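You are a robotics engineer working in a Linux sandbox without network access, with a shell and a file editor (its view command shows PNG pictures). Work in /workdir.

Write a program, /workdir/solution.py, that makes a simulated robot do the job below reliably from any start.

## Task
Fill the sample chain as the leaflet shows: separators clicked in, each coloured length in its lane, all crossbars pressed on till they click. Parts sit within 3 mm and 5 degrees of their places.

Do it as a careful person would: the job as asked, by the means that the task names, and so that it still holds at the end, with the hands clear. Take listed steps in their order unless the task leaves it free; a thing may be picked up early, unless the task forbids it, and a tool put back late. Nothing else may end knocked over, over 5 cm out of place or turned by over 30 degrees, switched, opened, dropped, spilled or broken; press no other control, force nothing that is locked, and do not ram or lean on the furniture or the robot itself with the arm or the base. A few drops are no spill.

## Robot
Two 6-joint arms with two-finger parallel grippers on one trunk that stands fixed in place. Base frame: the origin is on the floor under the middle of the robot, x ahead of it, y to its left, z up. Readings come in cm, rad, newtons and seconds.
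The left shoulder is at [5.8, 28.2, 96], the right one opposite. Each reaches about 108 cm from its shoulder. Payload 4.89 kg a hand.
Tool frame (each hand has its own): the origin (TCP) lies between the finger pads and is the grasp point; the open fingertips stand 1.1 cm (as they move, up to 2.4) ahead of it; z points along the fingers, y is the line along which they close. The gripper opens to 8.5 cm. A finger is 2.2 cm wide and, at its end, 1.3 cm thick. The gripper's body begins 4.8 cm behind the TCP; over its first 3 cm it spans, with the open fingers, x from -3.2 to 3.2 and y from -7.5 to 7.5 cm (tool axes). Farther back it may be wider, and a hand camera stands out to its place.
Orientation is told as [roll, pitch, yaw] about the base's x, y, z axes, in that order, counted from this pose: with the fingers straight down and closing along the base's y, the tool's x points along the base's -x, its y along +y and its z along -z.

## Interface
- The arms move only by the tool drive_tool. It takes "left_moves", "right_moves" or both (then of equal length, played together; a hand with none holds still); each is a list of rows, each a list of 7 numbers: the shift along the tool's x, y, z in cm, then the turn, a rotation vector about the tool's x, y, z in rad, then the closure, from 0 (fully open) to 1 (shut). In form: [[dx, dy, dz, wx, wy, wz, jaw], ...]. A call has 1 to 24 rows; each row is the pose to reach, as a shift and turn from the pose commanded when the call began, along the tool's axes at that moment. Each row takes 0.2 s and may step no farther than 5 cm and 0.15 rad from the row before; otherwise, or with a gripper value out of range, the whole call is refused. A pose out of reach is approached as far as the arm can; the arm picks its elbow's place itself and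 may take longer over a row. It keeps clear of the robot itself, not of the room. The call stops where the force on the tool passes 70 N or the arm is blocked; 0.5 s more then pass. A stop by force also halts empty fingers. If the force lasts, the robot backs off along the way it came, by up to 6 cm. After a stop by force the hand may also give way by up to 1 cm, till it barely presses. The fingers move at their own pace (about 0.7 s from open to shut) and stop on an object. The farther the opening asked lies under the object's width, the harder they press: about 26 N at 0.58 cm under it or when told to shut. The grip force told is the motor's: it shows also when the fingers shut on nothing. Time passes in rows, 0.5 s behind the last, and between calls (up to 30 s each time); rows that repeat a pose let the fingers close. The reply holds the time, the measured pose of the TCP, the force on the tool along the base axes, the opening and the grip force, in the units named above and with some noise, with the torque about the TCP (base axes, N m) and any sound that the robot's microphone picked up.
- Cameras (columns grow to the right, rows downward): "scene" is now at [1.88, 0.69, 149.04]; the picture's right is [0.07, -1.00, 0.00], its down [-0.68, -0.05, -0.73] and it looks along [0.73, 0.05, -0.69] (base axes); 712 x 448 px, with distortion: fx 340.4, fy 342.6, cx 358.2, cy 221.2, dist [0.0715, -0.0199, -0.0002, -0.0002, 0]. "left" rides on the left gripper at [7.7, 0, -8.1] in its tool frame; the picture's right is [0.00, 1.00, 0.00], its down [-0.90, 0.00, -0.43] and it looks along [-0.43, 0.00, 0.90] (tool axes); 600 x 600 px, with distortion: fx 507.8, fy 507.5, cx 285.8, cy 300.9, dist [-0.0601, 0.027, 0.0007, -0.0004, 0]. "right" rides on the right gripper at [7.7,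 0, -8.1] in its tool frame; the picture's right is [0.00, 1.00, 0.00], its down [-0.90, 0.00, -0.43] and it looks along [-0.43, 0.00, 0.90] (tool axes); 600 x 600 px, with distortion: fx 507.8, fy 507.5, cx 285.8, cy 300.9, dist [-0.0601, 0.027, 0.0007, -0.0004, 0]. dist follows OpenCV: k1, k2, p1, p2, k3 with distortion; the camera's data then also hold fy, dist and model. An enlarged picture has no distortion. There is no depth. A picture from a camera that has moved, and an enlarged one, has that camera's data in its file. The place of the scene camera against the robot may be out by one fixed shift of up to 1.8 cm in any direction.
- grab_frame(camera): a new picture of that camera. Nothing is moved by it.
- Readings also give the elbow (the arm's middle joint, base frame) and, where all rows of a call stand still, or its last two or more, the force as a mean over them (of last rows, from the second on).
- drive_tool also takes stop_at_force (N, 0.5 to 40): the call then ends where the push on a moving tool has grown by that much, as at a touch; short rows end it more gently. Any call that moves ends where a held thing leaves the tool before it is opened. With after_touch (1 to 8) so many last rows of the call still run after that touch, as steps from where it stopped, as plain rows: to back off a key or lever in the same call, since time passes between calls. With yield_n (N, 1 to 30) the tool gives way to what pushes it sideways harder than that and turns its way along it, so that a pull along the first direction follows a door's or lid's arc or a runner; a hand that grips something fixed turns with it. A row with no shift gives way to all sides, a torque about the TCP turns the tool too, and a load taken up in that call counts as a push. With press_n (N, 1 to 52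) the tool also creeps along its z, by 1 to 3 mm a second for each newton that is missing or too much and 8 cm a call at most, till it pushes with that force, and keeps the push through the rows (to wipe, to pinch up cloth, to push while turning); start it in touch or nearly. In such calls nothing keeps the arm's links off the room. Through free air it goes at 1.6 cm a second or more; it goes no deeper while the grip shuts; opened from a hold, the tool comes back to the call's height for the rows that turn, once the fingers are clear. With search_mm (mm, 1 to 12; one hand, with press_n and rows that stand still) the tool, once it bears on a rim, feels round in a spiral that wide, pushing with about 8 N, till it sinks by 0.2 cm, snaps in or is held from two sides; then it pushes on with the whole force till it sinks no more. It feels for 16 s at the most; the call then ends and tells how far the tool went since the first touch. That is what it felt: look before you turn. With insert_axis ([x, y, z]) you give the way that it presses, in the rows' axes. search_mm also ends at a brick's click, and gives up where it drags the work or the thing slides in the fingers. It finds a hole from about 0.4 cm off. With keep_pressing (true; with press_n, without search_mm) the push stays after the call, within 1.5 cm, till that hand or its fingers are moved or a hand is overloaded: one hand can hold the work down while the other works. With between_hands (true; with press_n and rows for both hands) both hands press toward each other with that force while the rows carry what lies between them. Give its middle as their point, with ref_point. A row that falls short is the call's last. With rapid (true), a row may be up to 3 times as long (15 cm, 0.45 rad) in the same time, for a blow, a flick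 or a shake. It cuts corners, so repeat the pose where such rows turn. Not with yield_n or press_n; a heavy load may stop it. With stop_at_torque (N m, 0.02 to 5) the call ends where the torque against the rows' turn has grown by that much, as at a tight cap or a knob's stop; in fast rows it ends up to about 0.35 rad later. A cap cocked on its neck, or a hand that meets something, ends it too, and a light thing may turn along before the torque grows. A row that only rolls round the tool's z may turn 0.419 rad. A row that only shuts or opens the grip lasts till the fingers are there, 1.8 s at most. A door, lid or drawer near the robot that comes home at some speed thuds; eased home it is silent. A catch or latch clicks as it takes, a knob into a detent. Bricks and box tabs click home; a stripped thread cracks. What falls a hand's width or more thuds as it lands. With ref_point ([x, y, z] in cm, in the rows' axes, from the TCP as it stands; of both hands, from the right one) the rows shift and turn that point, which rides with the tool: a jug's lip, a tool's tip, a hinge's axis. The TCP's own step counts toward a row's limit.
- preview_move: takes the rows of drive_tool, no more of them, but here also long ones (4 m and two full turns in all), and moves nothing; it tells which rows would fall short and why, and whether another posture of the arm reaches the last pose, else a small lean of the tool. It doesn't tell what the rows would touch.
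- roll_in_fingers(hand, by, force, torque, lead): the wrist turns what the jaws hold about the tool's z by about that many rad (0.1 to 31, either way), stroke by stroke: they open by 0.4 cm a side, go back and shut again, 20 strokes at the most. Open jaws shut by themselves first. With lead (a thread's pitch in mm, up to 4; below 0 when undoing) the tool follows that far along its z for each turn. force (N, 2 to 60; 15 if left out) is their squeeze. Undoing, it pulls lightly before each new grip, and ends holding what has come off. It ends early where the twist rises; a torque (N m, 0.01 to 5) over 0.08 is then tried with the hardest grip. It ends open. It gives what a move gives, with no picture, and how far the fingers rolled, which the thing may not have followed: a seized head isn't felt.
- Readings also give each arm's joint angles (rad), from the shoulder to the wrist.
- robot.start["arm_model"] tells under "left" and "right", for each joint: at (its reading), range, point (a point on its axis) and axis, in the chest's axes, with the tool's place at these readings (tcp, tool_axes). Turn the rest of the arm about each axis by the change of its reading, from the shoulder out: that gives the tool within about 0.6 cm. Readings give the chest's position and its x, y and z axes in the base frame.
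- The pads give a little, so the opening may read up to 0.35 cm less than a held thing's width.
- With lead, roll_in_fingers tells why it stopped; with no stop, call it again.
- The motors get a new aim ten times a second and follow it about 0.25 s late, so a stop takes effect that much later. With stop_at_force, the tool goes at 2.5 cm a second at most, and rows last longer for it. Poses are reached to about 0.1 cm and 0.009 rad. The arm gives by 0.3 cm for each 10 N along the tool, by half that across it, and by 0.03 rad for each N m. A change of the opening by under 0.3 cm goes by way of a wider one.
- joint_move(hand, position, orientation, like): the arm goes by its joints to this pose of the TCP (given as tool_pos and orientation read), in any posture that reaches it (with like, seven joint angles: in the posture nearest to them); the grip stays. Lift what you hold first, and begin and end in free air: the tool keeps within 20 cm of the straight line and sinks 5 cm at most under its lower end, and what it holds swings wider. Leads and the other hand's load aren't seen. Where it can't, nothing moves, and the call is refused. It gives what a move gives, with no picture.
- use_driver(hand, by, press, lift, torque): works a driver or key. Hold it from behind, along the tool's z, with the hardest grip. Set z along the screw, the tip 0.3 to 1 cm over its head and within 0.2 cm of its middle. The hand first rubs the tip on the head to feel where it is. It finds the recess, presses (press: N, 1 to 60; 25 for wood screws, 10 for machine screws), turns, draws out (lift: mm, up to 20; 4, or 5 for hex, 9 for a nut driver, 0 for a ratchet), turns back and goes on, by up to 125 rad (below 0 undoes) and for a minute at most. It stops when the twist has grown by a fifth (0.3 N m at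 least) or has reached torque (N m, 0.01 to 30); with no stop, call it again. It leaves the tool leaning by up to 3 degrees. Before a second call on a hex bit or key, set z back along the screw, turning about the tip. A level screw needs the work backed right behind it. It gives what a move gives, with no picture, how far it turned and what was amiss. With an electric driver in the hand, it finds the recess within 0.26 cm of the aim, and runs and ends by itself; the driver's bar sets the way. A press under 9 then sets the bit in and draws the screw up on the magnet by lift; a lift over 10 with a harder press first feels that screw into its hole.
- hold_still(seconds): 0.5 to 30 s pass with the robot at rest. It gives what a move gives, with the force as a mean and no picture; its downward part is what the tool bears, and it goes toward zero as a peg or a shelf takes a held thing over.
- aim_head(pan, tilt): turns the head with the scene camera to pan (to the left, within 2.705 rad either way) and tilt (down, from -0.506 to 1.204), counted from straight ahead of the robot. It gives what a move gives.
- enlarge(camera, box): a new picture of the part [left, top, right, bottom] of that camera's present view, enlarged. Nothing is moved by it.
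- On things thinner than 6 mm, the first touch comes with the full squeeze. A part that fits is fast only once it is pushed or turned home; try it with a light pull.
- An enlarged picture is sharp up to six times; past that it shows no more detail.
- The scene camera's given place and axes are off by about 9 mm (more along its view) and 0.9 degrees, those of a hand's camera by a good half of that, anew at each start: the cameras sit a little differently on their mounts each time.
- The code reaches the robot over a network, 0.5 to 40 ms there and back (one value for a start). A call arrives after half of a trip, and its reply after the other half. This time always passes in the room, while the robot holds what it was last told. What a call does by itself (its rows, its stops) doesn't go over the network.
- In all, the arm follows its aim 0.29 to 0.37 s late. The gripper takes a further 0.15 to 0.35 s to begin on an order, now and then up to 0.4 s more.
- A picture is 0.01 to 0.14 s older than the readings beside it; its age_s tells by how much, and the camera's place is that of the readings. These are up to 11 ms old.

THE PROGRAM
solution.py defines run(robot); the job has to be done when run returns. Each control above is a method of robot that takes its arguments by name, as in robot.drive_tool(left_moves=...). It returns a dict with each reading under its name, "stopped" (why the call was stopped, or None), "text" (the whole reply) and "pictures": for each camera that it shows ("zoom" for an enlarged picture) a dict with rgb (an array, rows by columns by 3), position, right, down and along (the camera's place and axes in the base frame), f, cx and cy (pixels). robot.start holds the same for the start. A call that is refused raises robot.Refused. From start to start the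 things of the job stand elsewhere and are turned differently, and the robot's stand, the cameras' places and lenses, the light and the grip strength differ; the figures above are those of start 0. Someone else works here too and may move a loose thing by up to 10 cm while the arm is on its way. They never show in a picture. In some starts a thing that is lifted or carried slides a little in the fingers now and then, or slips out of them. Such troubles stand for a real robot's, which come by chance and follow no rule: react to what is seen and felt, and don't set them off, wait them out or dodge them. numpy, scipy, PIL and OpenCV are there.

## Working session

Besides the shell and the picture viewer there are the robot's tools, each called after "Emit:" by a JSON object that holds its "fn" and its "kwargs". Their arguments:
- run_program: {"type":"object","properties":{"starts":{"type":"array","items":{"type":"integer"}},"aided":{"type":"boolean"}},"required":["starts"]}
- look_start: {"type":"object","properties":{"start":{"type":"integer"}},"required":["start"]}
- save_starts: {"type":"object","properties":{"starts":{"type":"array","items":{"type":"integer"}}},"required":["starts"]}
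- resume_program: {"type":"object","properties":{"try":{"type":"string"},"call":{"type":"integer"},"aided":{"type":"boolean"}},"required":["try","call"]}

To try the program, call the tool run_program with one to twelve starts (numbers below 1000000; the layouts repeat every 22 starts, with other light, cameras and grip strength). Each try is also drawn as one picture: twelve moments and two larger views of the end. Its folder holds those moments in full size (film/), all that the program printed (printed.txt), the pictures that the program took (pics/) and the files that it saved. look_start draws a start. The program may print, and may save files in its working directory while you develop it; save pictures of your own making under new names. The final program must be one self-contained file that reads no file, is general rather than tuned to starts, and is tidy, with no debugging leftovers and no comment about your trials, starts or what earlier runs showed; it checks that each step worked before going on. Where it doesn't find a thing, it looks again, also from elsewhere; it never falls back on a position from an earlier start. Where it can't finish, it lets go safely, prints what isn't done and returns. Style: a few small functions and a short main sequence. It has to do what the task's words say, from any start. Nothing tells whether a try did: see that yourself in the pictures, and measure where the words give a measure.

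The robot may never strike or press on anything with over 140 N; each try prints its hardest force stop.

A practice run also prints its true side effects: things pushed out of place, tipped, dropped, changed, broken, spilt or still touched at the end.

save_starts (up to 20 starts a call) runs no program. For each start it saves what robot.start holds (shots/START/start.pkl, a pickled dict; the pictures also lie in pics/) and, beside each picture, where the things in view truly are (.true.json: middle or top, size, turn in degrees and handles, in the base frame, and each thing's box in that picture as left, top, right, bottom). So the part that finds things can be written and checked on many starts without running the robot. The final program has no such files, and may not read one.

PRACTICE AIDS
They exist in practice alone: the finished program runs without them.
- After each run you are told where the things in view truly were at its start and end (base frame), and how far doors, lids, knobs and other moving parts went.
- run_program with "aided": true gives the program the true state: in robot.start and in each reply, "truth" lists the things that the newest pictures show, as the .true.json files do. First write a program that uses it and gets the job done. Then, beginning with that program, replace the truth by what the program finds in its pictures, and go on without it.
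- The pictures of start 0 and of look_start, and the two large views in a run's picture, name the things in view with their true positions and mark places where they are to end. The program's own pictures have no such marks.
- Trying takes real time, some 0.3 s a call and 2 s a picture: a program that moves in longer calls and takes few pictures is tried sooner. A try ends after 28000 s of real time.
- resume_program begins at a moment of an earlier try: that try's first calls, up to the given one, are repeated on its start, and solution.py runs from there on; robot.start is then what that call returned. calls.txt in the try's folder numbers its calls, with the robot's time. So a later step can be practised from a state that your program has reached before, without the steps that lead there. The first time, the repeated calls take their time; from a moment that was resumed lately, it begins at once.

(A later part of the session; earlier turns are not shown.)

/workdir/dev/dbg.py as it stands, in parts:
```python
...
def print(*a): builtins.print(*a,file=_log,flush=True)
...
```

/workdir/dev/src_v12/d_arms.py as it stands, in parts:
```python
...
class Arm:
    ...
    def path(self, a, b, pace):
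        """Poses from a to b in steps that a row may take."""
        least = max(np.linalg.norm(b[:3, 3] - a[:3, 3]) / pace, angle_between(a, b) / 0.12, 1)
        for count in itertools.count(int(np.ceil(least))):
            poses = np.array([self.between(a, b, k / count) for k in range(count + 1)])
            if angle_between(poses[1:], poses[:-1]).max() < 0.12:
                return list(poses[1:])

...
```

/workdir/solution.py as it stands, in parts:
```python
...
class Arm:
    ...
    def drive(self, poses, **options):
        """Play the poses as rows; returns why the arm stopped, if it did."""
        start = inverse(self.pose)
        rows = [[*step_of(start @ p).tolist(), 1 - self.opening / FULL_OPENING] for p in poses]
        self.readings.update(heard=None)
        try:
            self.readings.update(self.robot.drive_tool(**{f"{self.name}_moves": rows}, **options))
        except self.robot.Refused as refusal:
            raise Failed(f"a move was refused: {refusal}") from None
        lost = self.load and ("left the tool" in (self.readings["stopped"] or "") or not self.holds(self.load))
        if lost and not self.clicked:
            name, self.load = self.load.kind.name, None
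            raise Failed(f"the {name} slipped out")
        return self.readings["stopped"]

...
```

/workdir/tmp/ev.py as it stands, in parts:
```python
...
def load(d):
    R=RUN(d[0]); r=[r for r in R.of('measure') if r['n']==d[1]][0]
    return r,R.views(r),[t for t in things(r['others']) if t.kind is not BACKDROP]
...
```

Emit:
{"fn": "run_program", "kwargs": {"starts": [121,122,123,124,125,126,127,128,129,130,131]}}

```text
start 121: the program ran to its end; ended at 1169 s after 537 calls; force stops 0; side effects: none; picture: runs/031_start121/film.png
truly, at the start (base frame, cm): orange servo cable sample middle [71.3, -7.4, 76.4], turned -92.0 degrees; blue air hose sample middle [96.5, -2.6, 76.0], turned -98.0 degrees; grey control cable sample middle [93.0, -2.2, 76.1], turned -98.0 degrees; green encoder cable sample middle [85.8, -1.2, 76.0], turned -98.0 degrees; separator middle [76.8, 33.4, 76.3], turned -65.0 degrees; separator middle [79.1, 28.3, 76.3], turned -65.0 degrees; separator middle [80.9, 35.3, 76.3], turned -65.0 degrees; separator middle [83.2, 30.2, 76.3], turned -65.0 degrees; separator middle [85.0, 37.2, 76.3], turned -65.0 degrees; separator middle [87.3, 32.1, 76.3], turned -65.0 degrees; crossbar middle [63.5, -27.5, 74.6], turned -178.0 degrees; crossbar middle [75.3, -39.5, 75.2], turned 39.0 degrees; crossbar middle [80.9, -31.0, 75.7], turned 3.0 degrees; crossbar middle [88.4, -28.0, 75.7], turned 150.0 degrees; crossbar middle [99.7, -27.0, 74.6], turned -53.0 degrees; crossbar stand middle [80.9, -31.0, 74.9], turned -87.0 degrees
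truly, at the end (base frame, cm): orange servo cable sample middle [69.5, 0.1, 76.4], turned -91.0 degrees; blue air hose sample middle [72.1, 0.1, 76.2], turned -90.0 degrees; grey control cable sample middle [74.7, 0.0, 76.3], turned -90.0 degrees; green encoder cable sample middle [77.3, 0.0, 76.2], turned -90.0 degrees; separator middle [70.9, -5.6, 76.7], turned -90.0 degrees; separator middle [70.9, 5.6, 76.7], turned -90.0 degrees; separator middle [73.5, -5.6, 76.7], turned -90.0 degrees; separator middle [73.5, 5.6, 76.7], turned -90.0 degrees; separator middle [76.1, -5.6, 76.7], turned -90.0 degrees; separator middle [76.1, 5.6, 76.7], turned -90.0 degrees; crossbar middle [73.5, 0.0, 78.4], turned -90.0 degrees; crossbar middle [73.5, -5.6, 78.4], turned 90.0 degrees; crossbar middle [73.5, 11.2, 78.4], turned 90.0 degrees; crossbar middle [73.5, -11.2, 78.4], turned 90.0 degrees; crossbar middle [73.5, 5.6, 78.4], turned -90.0 degrees
Trying again: the fingers missed the crossbar.
The chain is filled.

start 122: the program ran to its end; ended at 1139 s after 532 calls; force stops 0; side effects: none; picture: runs/031_start122/film.png
truly, at the start (base frame, cm): orange servo cable sample middle [89.2, -6.2, 76.2], turned -101.0 degrees; blue air hose sample middle [96.2, -7.6, 76.0], turned -101.0 degrees; grey control cable sample middle [92.7, -6.9, 76.1], turned -101.0 degrees; green encoder cable sample middle [85.6, -5.5, 76.0], turned -101.0 degrees; separator middle [73.3, 31.4, 76.3], turned -123.0 degrees; separator middle [70.2, 26.7, 76.3], turned -123.0 degrees; separator middle [77.0, 28.9, 76.3], turned -123.0 degrees; separator middle [74.0, 24.2, 76.3], turned -123.0 degrees; separator middle [80.8, 26.5, 76.3], turned -123.0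 degrees; separator middle [77.7, 21.8, 76.3], turned -123.0 degrees; crossbar middle [68.5, -36.5, 75.7], turned 8.0 degrees; crossbar middle [74.4, -42.4, 75.6], turned -155.0 degrees; crossbar middle [70.6, -26.2, 74.6], turned 90.0 degrees; crossbar middle [83.6, -48.4, 74.6], turned 149.0 degrees; crossbar middle [93.3, -37.7, 74.9], turned 51.0 degrees; separator stand middle [75.5, 26.6, 74.6], turned -123.0 degrees
truly, at the end (base frame, cm): orange servo cable sample middle [69.6, -4.8, 76.4], turned -90.0 degrees; blue air hose sample middle [72.2, -4.9, 76.2], turned -91.0 degrees; grey control cable sample middle [75.0, -5.0, 76.3], turned -90.0 degrees; green encoder cable sample middle [77.5, -4.9, 76.2], turned -91.0 degrees; separator middle [70.9, 0.6, 76.7], turned -90.0 degrees; separator middle [70.9, -10.6, 76.7], turned -90.0 degrees; separator middle [73.5, 0.6, 76.7], turned -90.0 degrees; separator middle [73.5, -10.6, 76.7], turned -90.0 degrees; separator middle [76.1, 0.6, 76.7], turned -90.0 degrees; separator middle [76.1, -10.6, 76.7], turned -90.0 degrees; crossbar middle [73.5, 6.2, 78.4], turned 90.0 degrees; crossbar middle [73.5, 0.6, 78.4], turned -90.0 degrees; crossbar middle [73.5, -16.2, 78.4], turned 90.0 degrees; crossbar middle [73.5, -5.0, 78.4], turned 90.0 degrees; crossbar middle [73.5, -10.6, 78.4], turned 90.0 degrees
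The chain is filled.

start 123: the program ran to its end; ended at 1117 s after 531 calls; force stops 0; side effects: none; picture: runs/031_start123/film.png
truly, at the start (base frame, cm): orange servo cable sample middle [96.0, 20.6, 76.2], turned -83.0 degrees; blue air hose sample middle [103.2, 21.4, 76.0], turned -83.0 degrees; grey control cable sample middle [99.6, 21.0, 76.1], turned -83.0 degrees; green encoder cable sample middle [92.4, 20.2, 76.0], turned -83.0 degrees; separator middle [73.8, 49.8, 76.3], turned -98.0 degrees; separator middle [73.0, 44.3, 76.3], turned -98.0 degrees; separator middle [78.2, 49.1, 76.3], turned -98.0 degrees; separator middle [77.4, 43.6, 76.3], turned -98.0 degrees; separator middle [82.7, 48.5, 76.3], turned -98.0 degrees; separator middle [81.9, 42.9, 76.3], turned -98.0 degrees; crossbar middle [99.1, -16.8, 75.7], turned 169.0 degrees; crossbar middle [71.8, -18.8, 74.6], turned 169.0 degrees; crossbar middle [73.4, -7.9, 74.9], turned 61.0 degrees; crossbar middle [86.8, -16.1, 75.7], turned -8.0 degrees; crossbar middle [100.4, -1.6, 74.6], turned -111.0 degrees; separator stand middle [77.8, 46.4, 74.6], turned -98.0 degrees
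truly, at the end (base frame, cm): orange servo cable sample middle [74.6, 14.9, 76.4], turned -90.0 degrees; blue air hose sample middle [77.3, 14.9, 76.2], turned -90.0 degrees; grey control cable sample middle [79.8, 15.0, 76.3], turned -90.0 degrees; green encoder cable sample middle [82.4, 14.9, 76.2], turned -89.0 degrees; separator middle [75.9, 20.6, 76.7], turned -90.0 degrees; separator middle [75.9, 9.4, 76.7], turned -90.0 degrees; separator middle [78.5, 20.6, 76.7], turned -90.0 degrees; separator middle [78.5, 9.4, 76.7], turned -90.0 degrees; separator middle [81.1, 20.6, 76.7], turned -90.0 degrees; separator middle [81.1, 9.4, 76.7], turned -90.0 degrees; crossbar middle [78.5, 15.0, 78.4], turned 90.0 degrees; crossbar middle [78.5, 9.4, 78.4], turned -90.0 degrees; crossbar middle [78.5, 3.8, 78.4], turned 90.0 degrees; crossbar middle [78.5, 20.6, 78.4], turned -90.0 degrees; crossbar middle [78.5, 26.2, 78.4], turned -90.0 degrees; separator stand middle [77.8, 46.3, 74.6], turned -98.0 degrees
Trying again: the fingers missed the crossbar.
The chain is filled.

start 124: the program ran to its end; ended at 1127 s after 536 calls; force stops 0; side effects: none; picture: runs/031_start124/film.png
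truly, at the start (base frame, cm): orange servo cable sample middle [94.2, 12.8, 76.2], turned -96.0 degrees; blue air hose sample middle [101.3, 12.0, 76.0], turned -96.0 degrees; grey control cable sample middle [97.7, 12.4, 76.1], turned -96.0 degrees; green encoder cable sample middle [90.6, 13.2, 76.0], turned -96.0 degrees; separator middle [80.0, 41.9, 76.3], turned -63.0 degrees; separator middle [82.5, 36.9, 76.3], turned -63.0 degrees; separator middle [84.0, 43.9, 76.3], turned -63.0 degrees; separator middle [86.5, 38.9, 76.3], turned -63.0 degrees; separator middle [88.0, 45.9, 76.3], turned -63.0 degrees; separator middle [90.5, 40.9, 76.3], turned -63.0 degrees; crossbar middle [67.6, -4.5, 74.6], turned -13.0 degrees; crossbar middle [84.9, -22.5, 75.7], turned 6.0 degrees; crossbar middle [74.5, -34.8, 74.6], turned 115.0 degrees; crossbar middle [76.5, -21.9, 75.7], turned -35.0 degrees; crossbar middle [100.2, -28.1, 74.9], turned -133.0 degrees; crossbar stand middle [84.6, -25.0, 74.9], turned -84.0 degrees
truly, at the end (base frame, cm): orange servo cable sample middle [74.7, 9.9, 76.4], turned -91.0 degrees; blue air hose sample middle [77.3, 10.0, 76.2], turned -91.0 degrees; grey control cable sample middle [79.8, 9.9, 76.3], turned -90.0 degrees; green encoder cable sample middle [82.4, 10.0, 76.2], turned -90.0 degrees; separator middle [75.9, 4.4, 76.7], turned -90.0 degrees; separator middle [75.9, 15.6, 76.7], turned -90.0 degrees; separator middle [78.5, 4.4, 76.7], turned -90.0 degrees; separator middle [78.5, 15.6, 76.7], turned -90.0 degrees; separator middle [81.1, 4.4, 76.7], turned -90.0 degrees; separator middle [81.1, 15.6, 76.7], turned -90.0 degrees; crossbar middle [78.5, 10.0, 78.4], turned 90.0 degrees; crossbar middle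 [78.5, 4.4, 78.4], turned 90.0 degrees; crossbar middle [78.5, 21.2, 78.4], turned -90.0 degrees; crossbar middle [78.5, 15.6, 78.4], turned -90.0 degrees; crossbar middle [78.5, -1.2, 78.4], turned -90.0 degrees
The chain is filled.

start 125: the program ran to its end; ended at 1124 s after 515 calls; force stops 0; side effects: none; picture: runs/031_start125/film.png
truly, at the start (base frame, cm): orange servo cable sample middle [89.5, 6.9, 76.2], turned -88.0 degrees; blue air hose sample middle [96.7, 7.1, 76.0], turned -88.0 degrees; grey control cable sample middle [101.6, 17.2, 74.7], turned -91.0 degrees; green encoder cable sample middle [85.9, 6.8, 76.0], turned -88.0 degrees; separator middle [82.8, 38.8, 76.3], turned -121.0 degrees; separator middle [79.8, 34.0, 76.3], turned -121.0 degrees; separator middle [86.6, 36.4, 76.3], turned -121.0 degrees; separator middle [83.7, 31.7, 76.3], turned -121.0 degrees; separator middle [90.4, 34.1, 76.3], turned -121.0 degrees; separator middle [87.5, 29.3, 76.3], turned -121.0 degrees; crossbar middle [64.5, -21.3, 74.6], turned 39.0 degrees; crossbar middle [77.2, -14.8, 75.2], turned 124.0 degrees; crossbar middle [80.0, -25.0, 75.7], turned 0.0 degrees; crossbar middle [85.4, -34.6, 74.9], turned 3.0 degrees; crossbar middle [98.5, -19.8, 74.6], turned 145.0 degrees; crossbar stand middle [80.0, -25.0, 74.9], turned -90.0 degrees
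truly, at the end (base frame, cm): orange servo cable sample middle [69.5, 5.0, 76.4], turned -90.0 degrees; blue air hose sample middle [72.2, 5.0, 76.2], turned -90.0 degrees; grey control cable sample middle [74.7, 5.0, 76.3], turned -90.0 degrees; green encoder cable sample middle [77.4, 5.0, 76.2], turned -90.0 degrees; separator middle [70.9, 10.6, 76.7], turned -92.0 degrees; separator middle [76.1, 10.6, 76.7], turned -90.0 degrees; separator middle [73.5, 10.6, 76.7], turned -90.0 degrees; separator middle [73.5, -0.6, 76.7], turned -90.0 degrees; separator middle [70.9, -0.6, 76.7], turned -90.0 degrees; separator middle [76.1, -0.6, 76.7], turned -90.0 degrees; crossbar middle [73.5, 10.6, 78.4], turned 90.0 degrees; crossbar middle [73.5, -0.6, 78.4], turned -90.0 degrees; crossbar middle [73.5, 16.2, 78.4], turned 90.0 degrees; crossbar middle [73.5, 5.0, 78.4], turned 90.0 degrees; crossbar middle [73.5, -6.2, 78.4], turned 90.0 degrees
The chain is filled.

start 126: the program ran to its end; ended at 3236 s after 1308 calls; force stops 0; side effects: none; picture: runs/031_start126/film.png
truly, at the start (base frame, cm): orange servo cable sample middle [92.3, 4.1, 76.2], turned -95.0 degrees; blue air hose sample middle [99.5, 3.5, 76.0], turned -95.0 degrees; grey control cable sample middle [95.9, 3.8, 76.1], turned -95.0 degrees; green encoder cable sample middle [88.7, 4.4, 76.0], turned -95.0 degrees; separator middle [65.6, 35.3, 76.3], turned -82.0 degrees; separator middle [66.4, 29.8, 76.3], turned -82.0 degrees; separator middle [70.1, 36.0, 76.3], turned -82.0 degrees; separator middle [70.9, 30.4, 76.3], turned -82.0 degrees; separator middle [74.5, 36.6, 76.3], turned -82.0 degrees; separator middle [75.3, 31.1, 76.3], turned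 -82.0 degrees; crossbar middle [64.2, -35.8, 74.6], turned 16.0 degrees; crossbar middle [92.7, -28.3, 74.9], turned -179.0 degrees; crossbar middle [85.0, -41.6, 74.6], turned -97.0 degrees; crossbar middle [98.7, -33.7, 74.6], turned -20.0 degrees; crossbar middle [64.6, -22.4, 74.6], turned -148.0 degrees; separator stand middle [70.5, 33.2, 74.6], turned -82.0 degrees
truly, at the end (base frame, cm): orange servo cable sample middle [69.6, 0.0, 76.4], turned -90.0 degrees; blue air hose sample middle [72.3, 0.0, 76.2], turned -90.0 degrees; grey control cable sample middle [74.7, 0.1, 76.3], turned -90.0 degrees; green encoder cable sample middle [77.5, -0.1, 76.2], turned -90.0 degrees; separator middle [70.9, -5.6, 76.7], turned -89.0 degrees; separator middle [73.5, -5.6, 76.7], turned -90.0 degrees; separator middle [76.1, 5.6, 76.7], turned -90.0 degrees; separator middle [70.9, 5.6, 76.7], turned -91.0 degrees; separator middle [73.5, 5.6, 76.7], turned -90.0 degrees; separator middle [76.1, -5.6, 76.7], turned -90.0 degrees; crossbar middle [73.5, 0.0, 78.4], turned 90.0 degrees; crossbar middle [73.5, -11.8, 78.7], turned -90.0 degrees; crossbar middle [73.5, -5.6, 78.4], turned -90.0 degrees; crossbar middle [73.5, 11.2, 78.4], turned -90.0 degrees; crossbar middle [73.5, 5.6, 78.4], turned -90.0 degrees
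Trying again: the separator slipped out.
Trying again: the crossbar slipped out.
The crossbar is not where it was.
The crossbar is not where it was.
The crossbar is not where it was.
The crossbar is not where it was.
The crossbar is not where it was.
Stopped: the work gets no further.
Not in place: blue length, grey length, orange length, green length, crossbar.

start 127: the program ran to its end; ended at 1110 s after 507 calls; force stops 0; side effects: none; picture: runs/031_start127/film.png
truly, at the start (base frame, cm): orange servo cable sample middle [75.3, -2.5, 76.4], turned -84.0 degrees; blue air hose sample middle [99.3, -4.1, 76.0], turned -97.0 degrees; grey control cable sample middle [95.7, -3.7, 76.1], turned -97.0 degrees; green encoder cable sample middle [88.5, -2.9, 76.0], turned -97.0 degrees; separator middle [82.1, 25.0, 76.3], turned -90.0 degrees; separator middle [82.1, 19.4, 76.3], turned -90.0 degrees; separator middle [86.6, 25.0, 76.3], turned -90.0 degrees; separator middle [86.6, 19.4, 76.3], turned -90.0 degrees; separator middle [91.1, 24.9, 76.3], turned -90.0 degrees; separator middle [91.1, 19.3, 76.3], turned -90.0 degrees; crossbar middle [64.5, -38.9, 74.6], turned -4.0 degrees; crossbar middle [69.4, -38.5, 75.7], turned 179.0 degrees; crossbar middle [89.6, -47.6, 74.6], turned -108.0 degrees; crossbar middle [96.0, -37.7, 74.6], turned -47.0 degrees; crossbar middle [78.8, -32.2, 75.7], turned -154.0 degrees; crossbar stand middle [80.0, -35.0, 74.9], turned -90.0 degrees
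truly, at the end (base frame, cm): orange servo cable sample middle [69.7, -5.1, 76.4], turned -90.0 degrees; blue air hose sample middle [72.2, -5.2, 76.2], turned -90.0 degrees; grey control cable sample middle [74.7, -5.0, 76.3], turned -90.0 degrees; green encoder cable sample middle [77.5, -5.0, 76.2], turned -90.0 degrees; separator middle [70.9, -10.6, 76.7], turned -90.0 degrees; separator middle [76.1, -10.6, 76.7], turned -90.0 degrees; separator middle [73.5, -10.6, 76.7], turned -90.0 degrees; crossbar middle [73.5, -5.0, 78.4], turned 90.0 degrees; crossbar middle [73.5, 0.6, 78.4], turned -90.0 degrees; crossbar middle [73.5, -10.6, 78.4], turned -90.0 degrees; crossbar middle [73.5, 6.2, 78.4], turned -90.0 degrees; crossbar middle [73.5, -16.2, 78.4], turned -90.0 degrees
The chain is filled.

start 128: the program ran to its end; ended at 1209 s after 549 calls; force stops 0; side effects: none; picture: runs/031_start128/film.png
truly, at the start (base frame, cm): orange servo cable sample middle [90.8, 11.1, 76.2], turned -77.0 degrees; blue air hose sample middle [97.8, 12.7, 76.0], turned -77.0 degrees; grey control cable sample middle [94.3, 11.9, 76.1], turned -77.0 degrees; green encoder cable sample middle [87.3, 10.3, 76.0], turned -77.0 degrees; separator middle [67.8, 34.5, 76.3], turned -103.0 degrees; separator middle [66.6, 29.0, 76.3], turned -103.0 degrees; separator middle [72.2, 33.5, 76.3], turned -103.0 degrees; separator middle [71.0, 28.0, 76.3], turned -103.0 degrees; separator middle [76.6, 32.5, 76.3], turned -103.0 degrees; separator middle [75.4, 27.0, 76.3], turned -103.0 degrees; crossbar middle [79.6, -31.6, 75.1], turned 101.0 degrees; crossbar middle [72.4, -13.8, 75.2], turned 128.0 degrees; crossbar middle [90.1, -32.0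, 75.6], turned 179.0 degrees; crossbar middle [96.0, -11.5, 74.6], turned 71.0 degrees; crossbar middle [99.8, -28.2, 74.9], turned -119.0 degrees; separator stand middle [71.6, 30.7, 74.6], turned -103.0 degrees
truly, at the end (base frame, cm): orange servo cable sample middle [69.7, 5.0, 76.4], turned -89.0 degrees; blue air hose sample middle [72.2, 5.0, 76.2], turned -89.0 degrees; grey control cable sample middle [74.7, 4.9, 76.3], turned -90.0 degrees; green encoder cable sample middle [77.4, 4.9, 76.2], turned -89.0 degrees; separator middle [70.9, 10.6, 76.7], turned -90.0 degrees; separator middle [70.9, -0.6, 76.7], turned -90.0 degrees; separator middle [73.5, 10.6, 76.7], turned -90.0 degrees; separator middle [73.5, -0.6, 76.7], turned -90.0 degrees; separator middle [76.1, 10.6, 76.7], turned -90.0 degrees; separator middle [76.1, -0.6, 76.7], turned -90.0 degrees; crossbar middle [73.5, -6.2, 78.4], turned -90.0 degrees; crossbar middle [73.5, -0.6, 78.4], turned 90.0 degrees; crossbar middle [73.5, 10.6, 78.4], turned -90.0 degrees; crossbar middle [73.5, 5.0, 78.4], turned 90.0 degrees; crossbar middle [73.5, 16.2, 78.4], turned -90.0 degrees
The chain is filled.

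start 129: the program ran to its end; ended at 1200 s after 560 calls; force stops 0; side effects: none; picture: runs/031_start129/film.png
truly, at the start (base frame, cm): orange servo cable sample middle [90.4, 9.0, 76.2], turned -90.0 degrees; blue air hose sample middle [97.6, 9.0, 76.0], turned -90.0 degrees; grey control cable sample middle [94.0, 9.0, 76.1], turned -90.0 degrees; green encoder cable sample middle [86.8, 9.0, 76.0], turned -90.0 degrees; separator middle [67.2, 36.4, 76.3], turned -60.0 degrees; separator middle [70.0, 31.5, 76.3], turned -60.0 degrees; separator middle [71.1, 38.6, 76.3], turned -60.0 degrees; separator middle [73.9, 33.8, 76.3], turned -60.0 degrees; separator middle [74.9, 40.9, 76.3], turned -60.0 degrees; separator middle [77.8, 36.1, 76.3], turned -60.0 degrees; crossbar middle [71.7, -29.2, 75.4], turned 137.0 degrees; crossbar middle [63.6, -15.7, 74.6], turned 11.0 degrees; crossbar middle [91.3, -34.3, 74.6], turned 121.0 degrees; crossbar middle [74.4, -3.3, 75.6], turned 3.0 degrees; crossbar middle [89.1, -17.3, 75.5], turned 133.0 degrees; separator stand middle [72.5, 36.2, 74.6], turned -60.0 degrees
truly, at the end (base frame, cm): orange servo cable sample middle [69.7, 5.0, 76.4], turned -90.0 degrees; blue air hose sample middle [72.1, 5.1, 76.2], turned -90.0 degrees; grey control cable sample middle [75.0, 5.0, 76.3], turned -89.0 degrees; green encoder cable sample middle [77.4, 5.0, 76.2], turned -89.0 degrees; separator middle [70.9, -0.6, 76.7], turned -90.0 degrees; separator middle [70.9, 10.6, 76.7], turned -90.0 degrees; separator middle [73.5, -0.6, 76.7], turned -90.0 degrees; separator middle [73.5, 10.6, 76.7], turned -90.0 degrees; separator middle [76.1, -0.6, 76.7], turned -90.0 degrees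; separator middle [76.1, 10.6, 76.7], turned -90.0 degrees; crossbar middle [73.5, 5.0, 78.4], turned 90.0 degrees; crossbar middle [73.5, -6.2, 78.4], turned 90.0 degrees; crossbar middle [73.5, 10.6, 78.4], turned 90.0 degrees; crossbar middle [73.5, -0.6, 78.4], turned 90.0 degrees; crossbar middle [73.5, 16.2, 78.4], turned 90.0 degrees
Trying again: the fingers missed the crossbar.
The chain is filled.

start 130: the program ran to its end; ended at 1258 s after 579 calls; force stops 0; side effects: none; picture: runs/031_start130/film.png
truly, at the start (base frame, cm): orange servo cable sample middle [90.9, -8.0, 76.2], turned -94.0 degrees; blue air hose sample middle [98.1, -8.5, 76.0], turned -94.0 degrees; grey control cable sample middle [94.5, -8.3, 76.1], turned -94.0 degrees; green encoder cable sample middle [87.4, -7.8, 76.0], turned -94.0 degrees; separator middle [68.9, 19.4, 76.3], turned -109.0 degrees; separator middle [67.1, 14.1, 76.3], turned -109.0 degrees; separator middle [73.1, 18.0, 76.3], turned -109.0 degrees; separator middle [71.3, 12.7, 76.3], turned -109.0 degrees; separator middle [77.4, 16.5, 76.3], turned -109.0 degrees; separator middle [75.6, 11.2, 76.3], turned -109.0 degrees; crossbar middle [67.1, -43.2, 75.4], turned 32.0 degrees; crossbar middle [75.2, -48.7, 75.7], turned 2.0 degrees; crossbar middle [64.0, -20.6, 74.6], turned 0.0 degrees; crossbar middle [89.8, -34.1, 74.6], turned -168.0 degrees; crossbar middle [86.5, -52.3, 75.6], turned -158.0 degrees; crossbar stand middle [79.7, -48.5, 74.9], turned -88.0 degrees
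truly, at the end (base frame, cm): orange servo cable sample middle [69.5, -15.1, 76.4], turned -91.0 degrees; blue air hose sample middle [72.3, -15.2, 76.2], turned -91.0 degrees; grey control cable sample middle [74.9, -15.1, 76.3], turned -90.0 degrees; green encoder cable sample middle [77.4, -15.1, 76.2], turned -90.0 degrees; separator middle [70.9, -9.4, 76.7], turned -90.0 degrees; separator middle [73.5, -20.6, 76.7], turned -90.0 degrees; separator middle [73.5, -9.4, 76.7], turned -90.0 degrees; separator middle [76.1, -20.6, 76.7], turned -90.0 degrees; separator middle [76.1, -9.4, 76.7], turned -90.0 degrees; separator middle [70.9, -20.6, 76.7], turned -90.0 degrees; crossbar middle [73.5, -20.6, 78.4], turned 90.0 degrees; crossbar middle [73.5, -9.4, 78.4], turned 90.0 degrees; crossbar middle [73.5, -26.2, 78.4], turned -90.0 degrees; crossbar middle [73.5, -15.0, 78.4], turned -90.0 degrees; crossbar middle [73.5, -3.8, 78.4], turned -90.0 degrees
Trying again: the green length slipped out.
Trying again: the crossbar has been moved.
The chain is filled.

start 131: the program ran to its end; ended at 949 s after 460 calls; force stops 0; side effects: none; picture: runs/031_start131/film.png
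truly, at the start (base frame, cm): orange servo cable sample middle [91.6, -5.4, 76.2], turned -95.0 degrees; blue air hose sample middle [98.8, -6.1, 76.0], turned -95.0 degrees; grey control cable sample middle [95.2, -5.7, 76.1], turned -95.0 degrees; green encoder cable sample middle [88.0, -5.1, 76.0], turned -95.0 degrees; separator middle [78.2, 29.2, 76.3], turned -78.0 degrees; separator middle [79.4, 23.8, 76.3], turned -78.0 degrees; separator middle [82.6, 30.2, 76.3], turned -78.0 degrees; separator middle [83.8, 24.7, 76.3], turned -78.0 degrees; separator middle [87.0, 31.1, 76.3], turned -78.0 degrees; separator middle [88.2, 25.7, 76.3], turned -78.0 degrees; crossbar middle [66.2, -46.1, 74.6], turned 27.0 degrees; crossbar middle [102.8, -38.7, 74.6], turned 85.0 degrees; crossbar middle [75.3, -36.6, 75.7], turned 158.0 degrees; crossbar middle [83.1, -37.0, 75.7], turned -5.0 degrees; crossbar middle [74.2, -27.6, 74.6], turned 76.0 degrees; crossbar stand middle [78.7, -36.7, 74.9], turned -95.0 degrees
truly, at the end (base frame, cm): orange servo cable sample middle [69.6, -5.1, 76.4], turned -90.0 degrees; blue air hose sample middle [72.3, -5.0, 76.2], turned -90.0 degrees; grey control cable sample middle [74.9, -5.0, 76.3], turned -90.0 degrees; green encoder cable sample middle [77.3, -5.0, 76.2], turned -89.0 degrees; separator middle [73.5, -10.6, 76.7], turned -90.0 degrees; separator middle [76.1, -10.6, 76.7], turned -90.0 degrees; crossbar middle [73.5, 0.6, 78.4], turned 90.0 degrees; crossbar middle [73.5, 6.2, 78.4], turned 90.0 degrees; crossbar middle [73.5, -10.6, 78.4], turned 90.0 degrees; crossbar middle [73.5, -5.0, 78.4], turned 90.0 degrees; crossbar middle [73.5, -16.2, 78.4], turned 90.0 degrees
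The chain is filled.
```

```bash
cd /workdir; cmp solution.py dev/clean_v12.py && echo same; for s in 126 127 131; do ls runs/031_start$s/pics/*.png | wc -l; ls runs/031_start$s/pics/*.png | sort -V | tail -3; done; awk '{print $1,$2,$4}' runs/031_start126/calls.txt | sed -n '560,760p' | tr '\n' ';' | sed 's/drive_tool/d/g; s/enlarge/E/g'
```

```text
same
411
runs/031_start126/pics/1370_zoom.png
runs/031_start126/pics/1372_zoom.png
runs/031_start126/pics/1375_zoom.png
107
runs/031_start127/pics/527_zoom.png
runs/031_start127/pics/535_zoom.png
runs/031_start127/pics/546_zoom.png
97
runs/031_start131/pics/458_zoom.png
runs/031_start131/pics/468_zoom.png
runs/031_start131/pics/496_zoom.png
560 1242.0 E;561 1252.0 d;562 1252.0 E;563 1254.4 d;564 1255.3 d;565 1256.2 d;566 1257.1 d;567 1258.8 d;568 1260.2 d;569 1261.9 d;570 1263.8 d;571 1267.8 d;572 1267.8 E;573 1269.4 d;574 1270.9 d;575 1271.9 d;576 1272.8 d;577 1273.7 d;578 1286.7 d;579 1289.8 d;580 1291.0 d;581 1293.0 d;582 1294.5 d;583 1296.0 d;584 1296.0 E;585 1297.7 d;586 1299.2 d;587 1300.1 d;588 1301.0 d;589 1301.9 d;590 1310.7 d;591 1313.8 d;592 1315.3 d;593 1317.5 d;594 1319.9 d;595 1321.3 d;596 1322.7 d;597 1326.9 d;598 1326.9 E;599 1329.1 d;600 1329.1 E;601 1333.0 d;602 1333.0 E;603 1336.4 d;604 1339.5 d;605 1339.5 E;606 1350.5 d;607 1350.5 E;608 1350.6 E;609 1350.7 E;610 1354.4 d;611 1357.1 d;612 1357.1 E;613 1360.9 d;614 1361.0 E;615 1364.2 d;616 1367.3 d;617 1367.3 E;618 1378.5 d;619 1384.9 d;620 1384.9 E;621 1387.9 d;622 1387.9 E;623 1391.4 d;624 1394.5 d;625 1394.5 E;626 1406.0 d;627 1410.6 d;628 1410.7 E;629 1415.1 d;630 1415.1 E;631 1418.8 d;632 1422.1 d;633 1422.1 E;634 1432.5 d;635 1432.5 E;636 1435.6 d;637 1435.6 E;638 1439.1 d;639 1442.2 d;640 1442.2 E;641 1452.0 d;642 1452.0 E;643 1454.6 d;644 1454.7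 E;645 1457.3 d;646 1457.3 E;647 1460.8 d;648 1464.2 d;649 1468.8 d;650 1468.8 E;651 1471.5 d;652 1471.5 E;653 1475.5 d;654 1475.5 E;655 1478.1 d;656 1478.1 E;657 1481.3 d;658 1484.5 d;659 1484.5 E;660 1493.5 d;661 1498.3 d;662 1498.3 E;663 1502.3 d;664 1502.3 E;665 1505.6 d;666 1508.7 d;667 1508.7 E;668 1519.7 d;669 1524.5 d;670 1524.5 E;671 1527.9 d;672 1528.0 E;673 1531.9 d;674 1535.6 d;675 1535.6 E;676 1545.3 d;677 1548.0 d;678 1551.1 d;679 1554.0 d;680 1554.0 E;681 1557.8 d;682 1557.8 E;683 1561.3 d;684 1564.6 d;685 1564.6 E;686 1575.0 d;687 1575.0 E;688 1578.5 d;689 1578.5 E;690 1581.8 d;691 1584.8 d;692 1584.8 E;693 1594.7 d;694 1594.7 E;695 1597.5 d;696 1597.5 E;697 1601.1 d;698 1604.2 d;699 1604.2 E;700 1614.8 d;701 1614.8 E;702 1618.5 d;703 1618.5 E;704 1622.2 d;705 1625.5 d;706 1625.5 E;707 1635.0 d;708 1635.0 E;709 1638.7 d;710 1638.7 E;711 1642.3 d;712 1645.6 d;713 1645.6 E;714 1655.2 d;715 1655.2 E;716 1658.4 d;717 1658.4 E;718 1661.9 d;719 1665.0 d;720 1665.0 E;721 1674.5 d;722 1679.0 d;723 1682.1 d;724 1683.4 d;725 1686.7 d;726 1687.8 d;727 1691.7 d;728 1693.0 d;729 1698.6 d;730 1698.7 E;731 1701.4 d;732 1701.5 E;733 1705.4 d;734 1708.9 d;735 1708.9 E;736 1718.4 d;737 1721.3 d;738 1725.9 d;739 1725.9 E;740 1728.1 d;741 1728.1 E;742 1732.0 d;743 1732.0 E;744 1735.2 d;745 1738.3 d;746 1738.3 E;747 1748.9 d;748 1749.0 E;749 1749.0 E;750 1749.1 E;751 1753.7 d;752 1756.5 d;753 1756.5 E;754 1760.3 d;755 1760.4 E;756 1763.6 d;757 1766.7 d;758 1766.7 E;759 1777.8 d;760 1782.4 d;
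```

View /workdir/runs/031_start126/film.png

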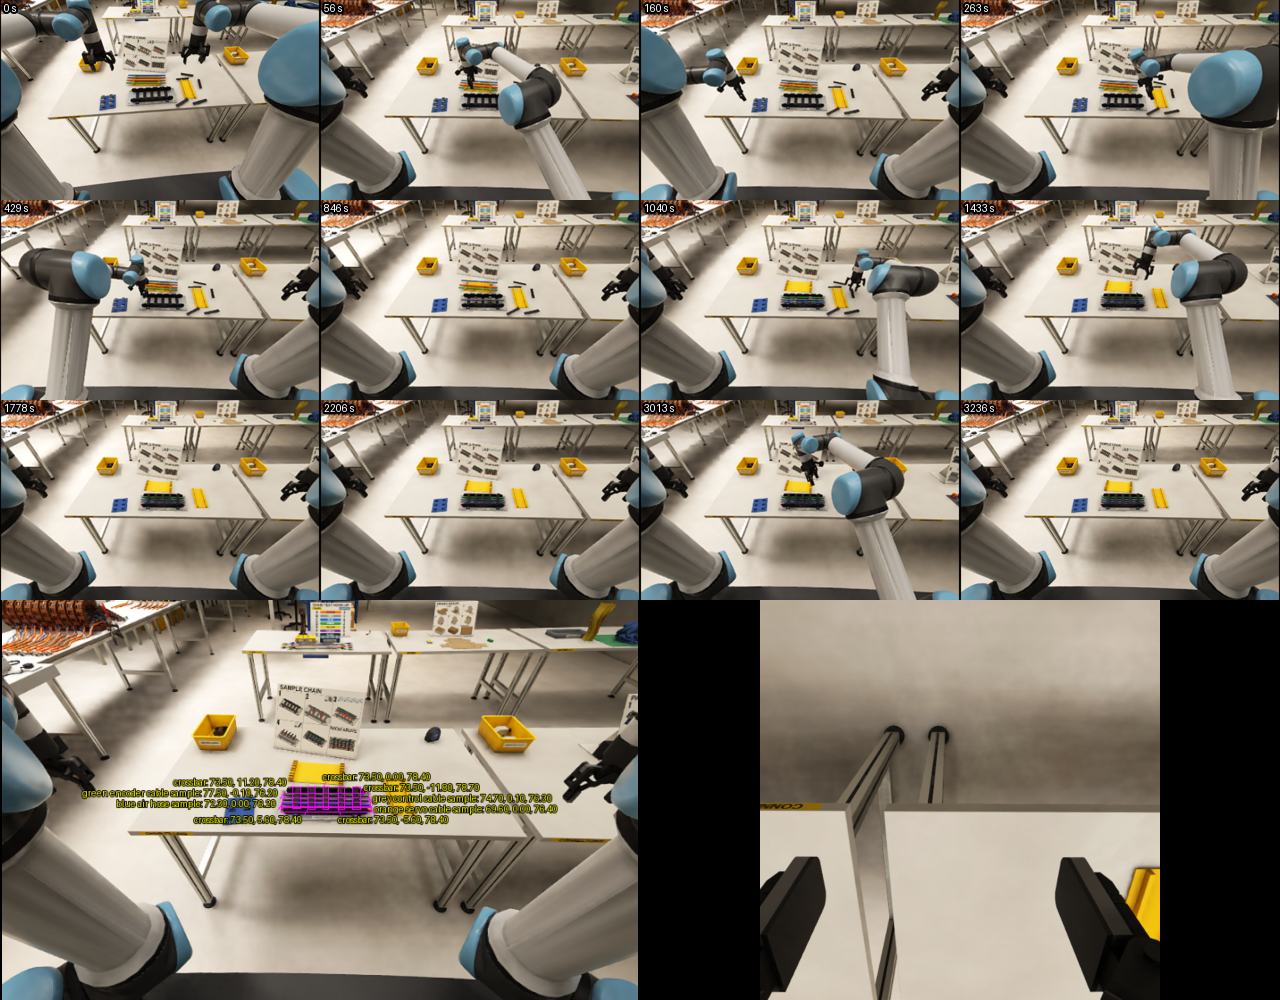

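```bash
cd /workdir; cat > tmp/look31.py <<'EOF'
import glob,json,cv2,numpy as np,os
def pics(s):
    fs=sorted(glob.glob(f'/workdir/runs/031_start{s}/pics/*_zoom.png'),key=lambda f:int(os.path.basename(f).split('_')[0]))
    calls=[int(l.split()[0]) for l in open(f'/workdir/runs/031_start{s}/calls.txt') if 'enlarge' in l]
    return list(zip(calls,fs))
def sees(f,p):
    d=json.load(open(f[:-3]+'json')); q=np.array([d['right'],d['down'],d['along']])@(np.array(p)-d['position'])
    return np.hypot(*q[:2])/q[2]*d['f'] if q[2]>0 and q[2]<50 else 1e9
def tile(c,f,t):
    im=cv2.resize(cv2.imread(f),(500,500),interpolation=cv2.INTER_AREA); cv2.putText(im,f'{t} #{c}',(4,20),0,.6,(0,0,255),2); return im
rows=[]
for s,p in((127,(73.5,-5,77)),(131,(73.5,-5,77))):
    P=[(c,f) for c,f in pics(s) if c>250 and sees(f,p)<60]
    print(s,[c for c,f in P]); rows.append(np.hstack([tile(c,f,s) for c,f in (P[0],P[len(P)//2],P[-1])]))
cv2.imwrite('/workdir/tmp/v.png',np.vstack(rows))
P=dict(pics(126)); sel=[584,598,612,614,617,620]
cv2.imwrite('/workdir/tmp/w.png',np.vstack([np.hstack([tile(c,P[c],126) for c in sel[k:k+3]]) for k in(0,3)]))
EOF
python3 tmp/look31.py
```

```text
127 [280, 304, 337, 350, 373, 386]
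131 [272, 294, 317, 340]
```

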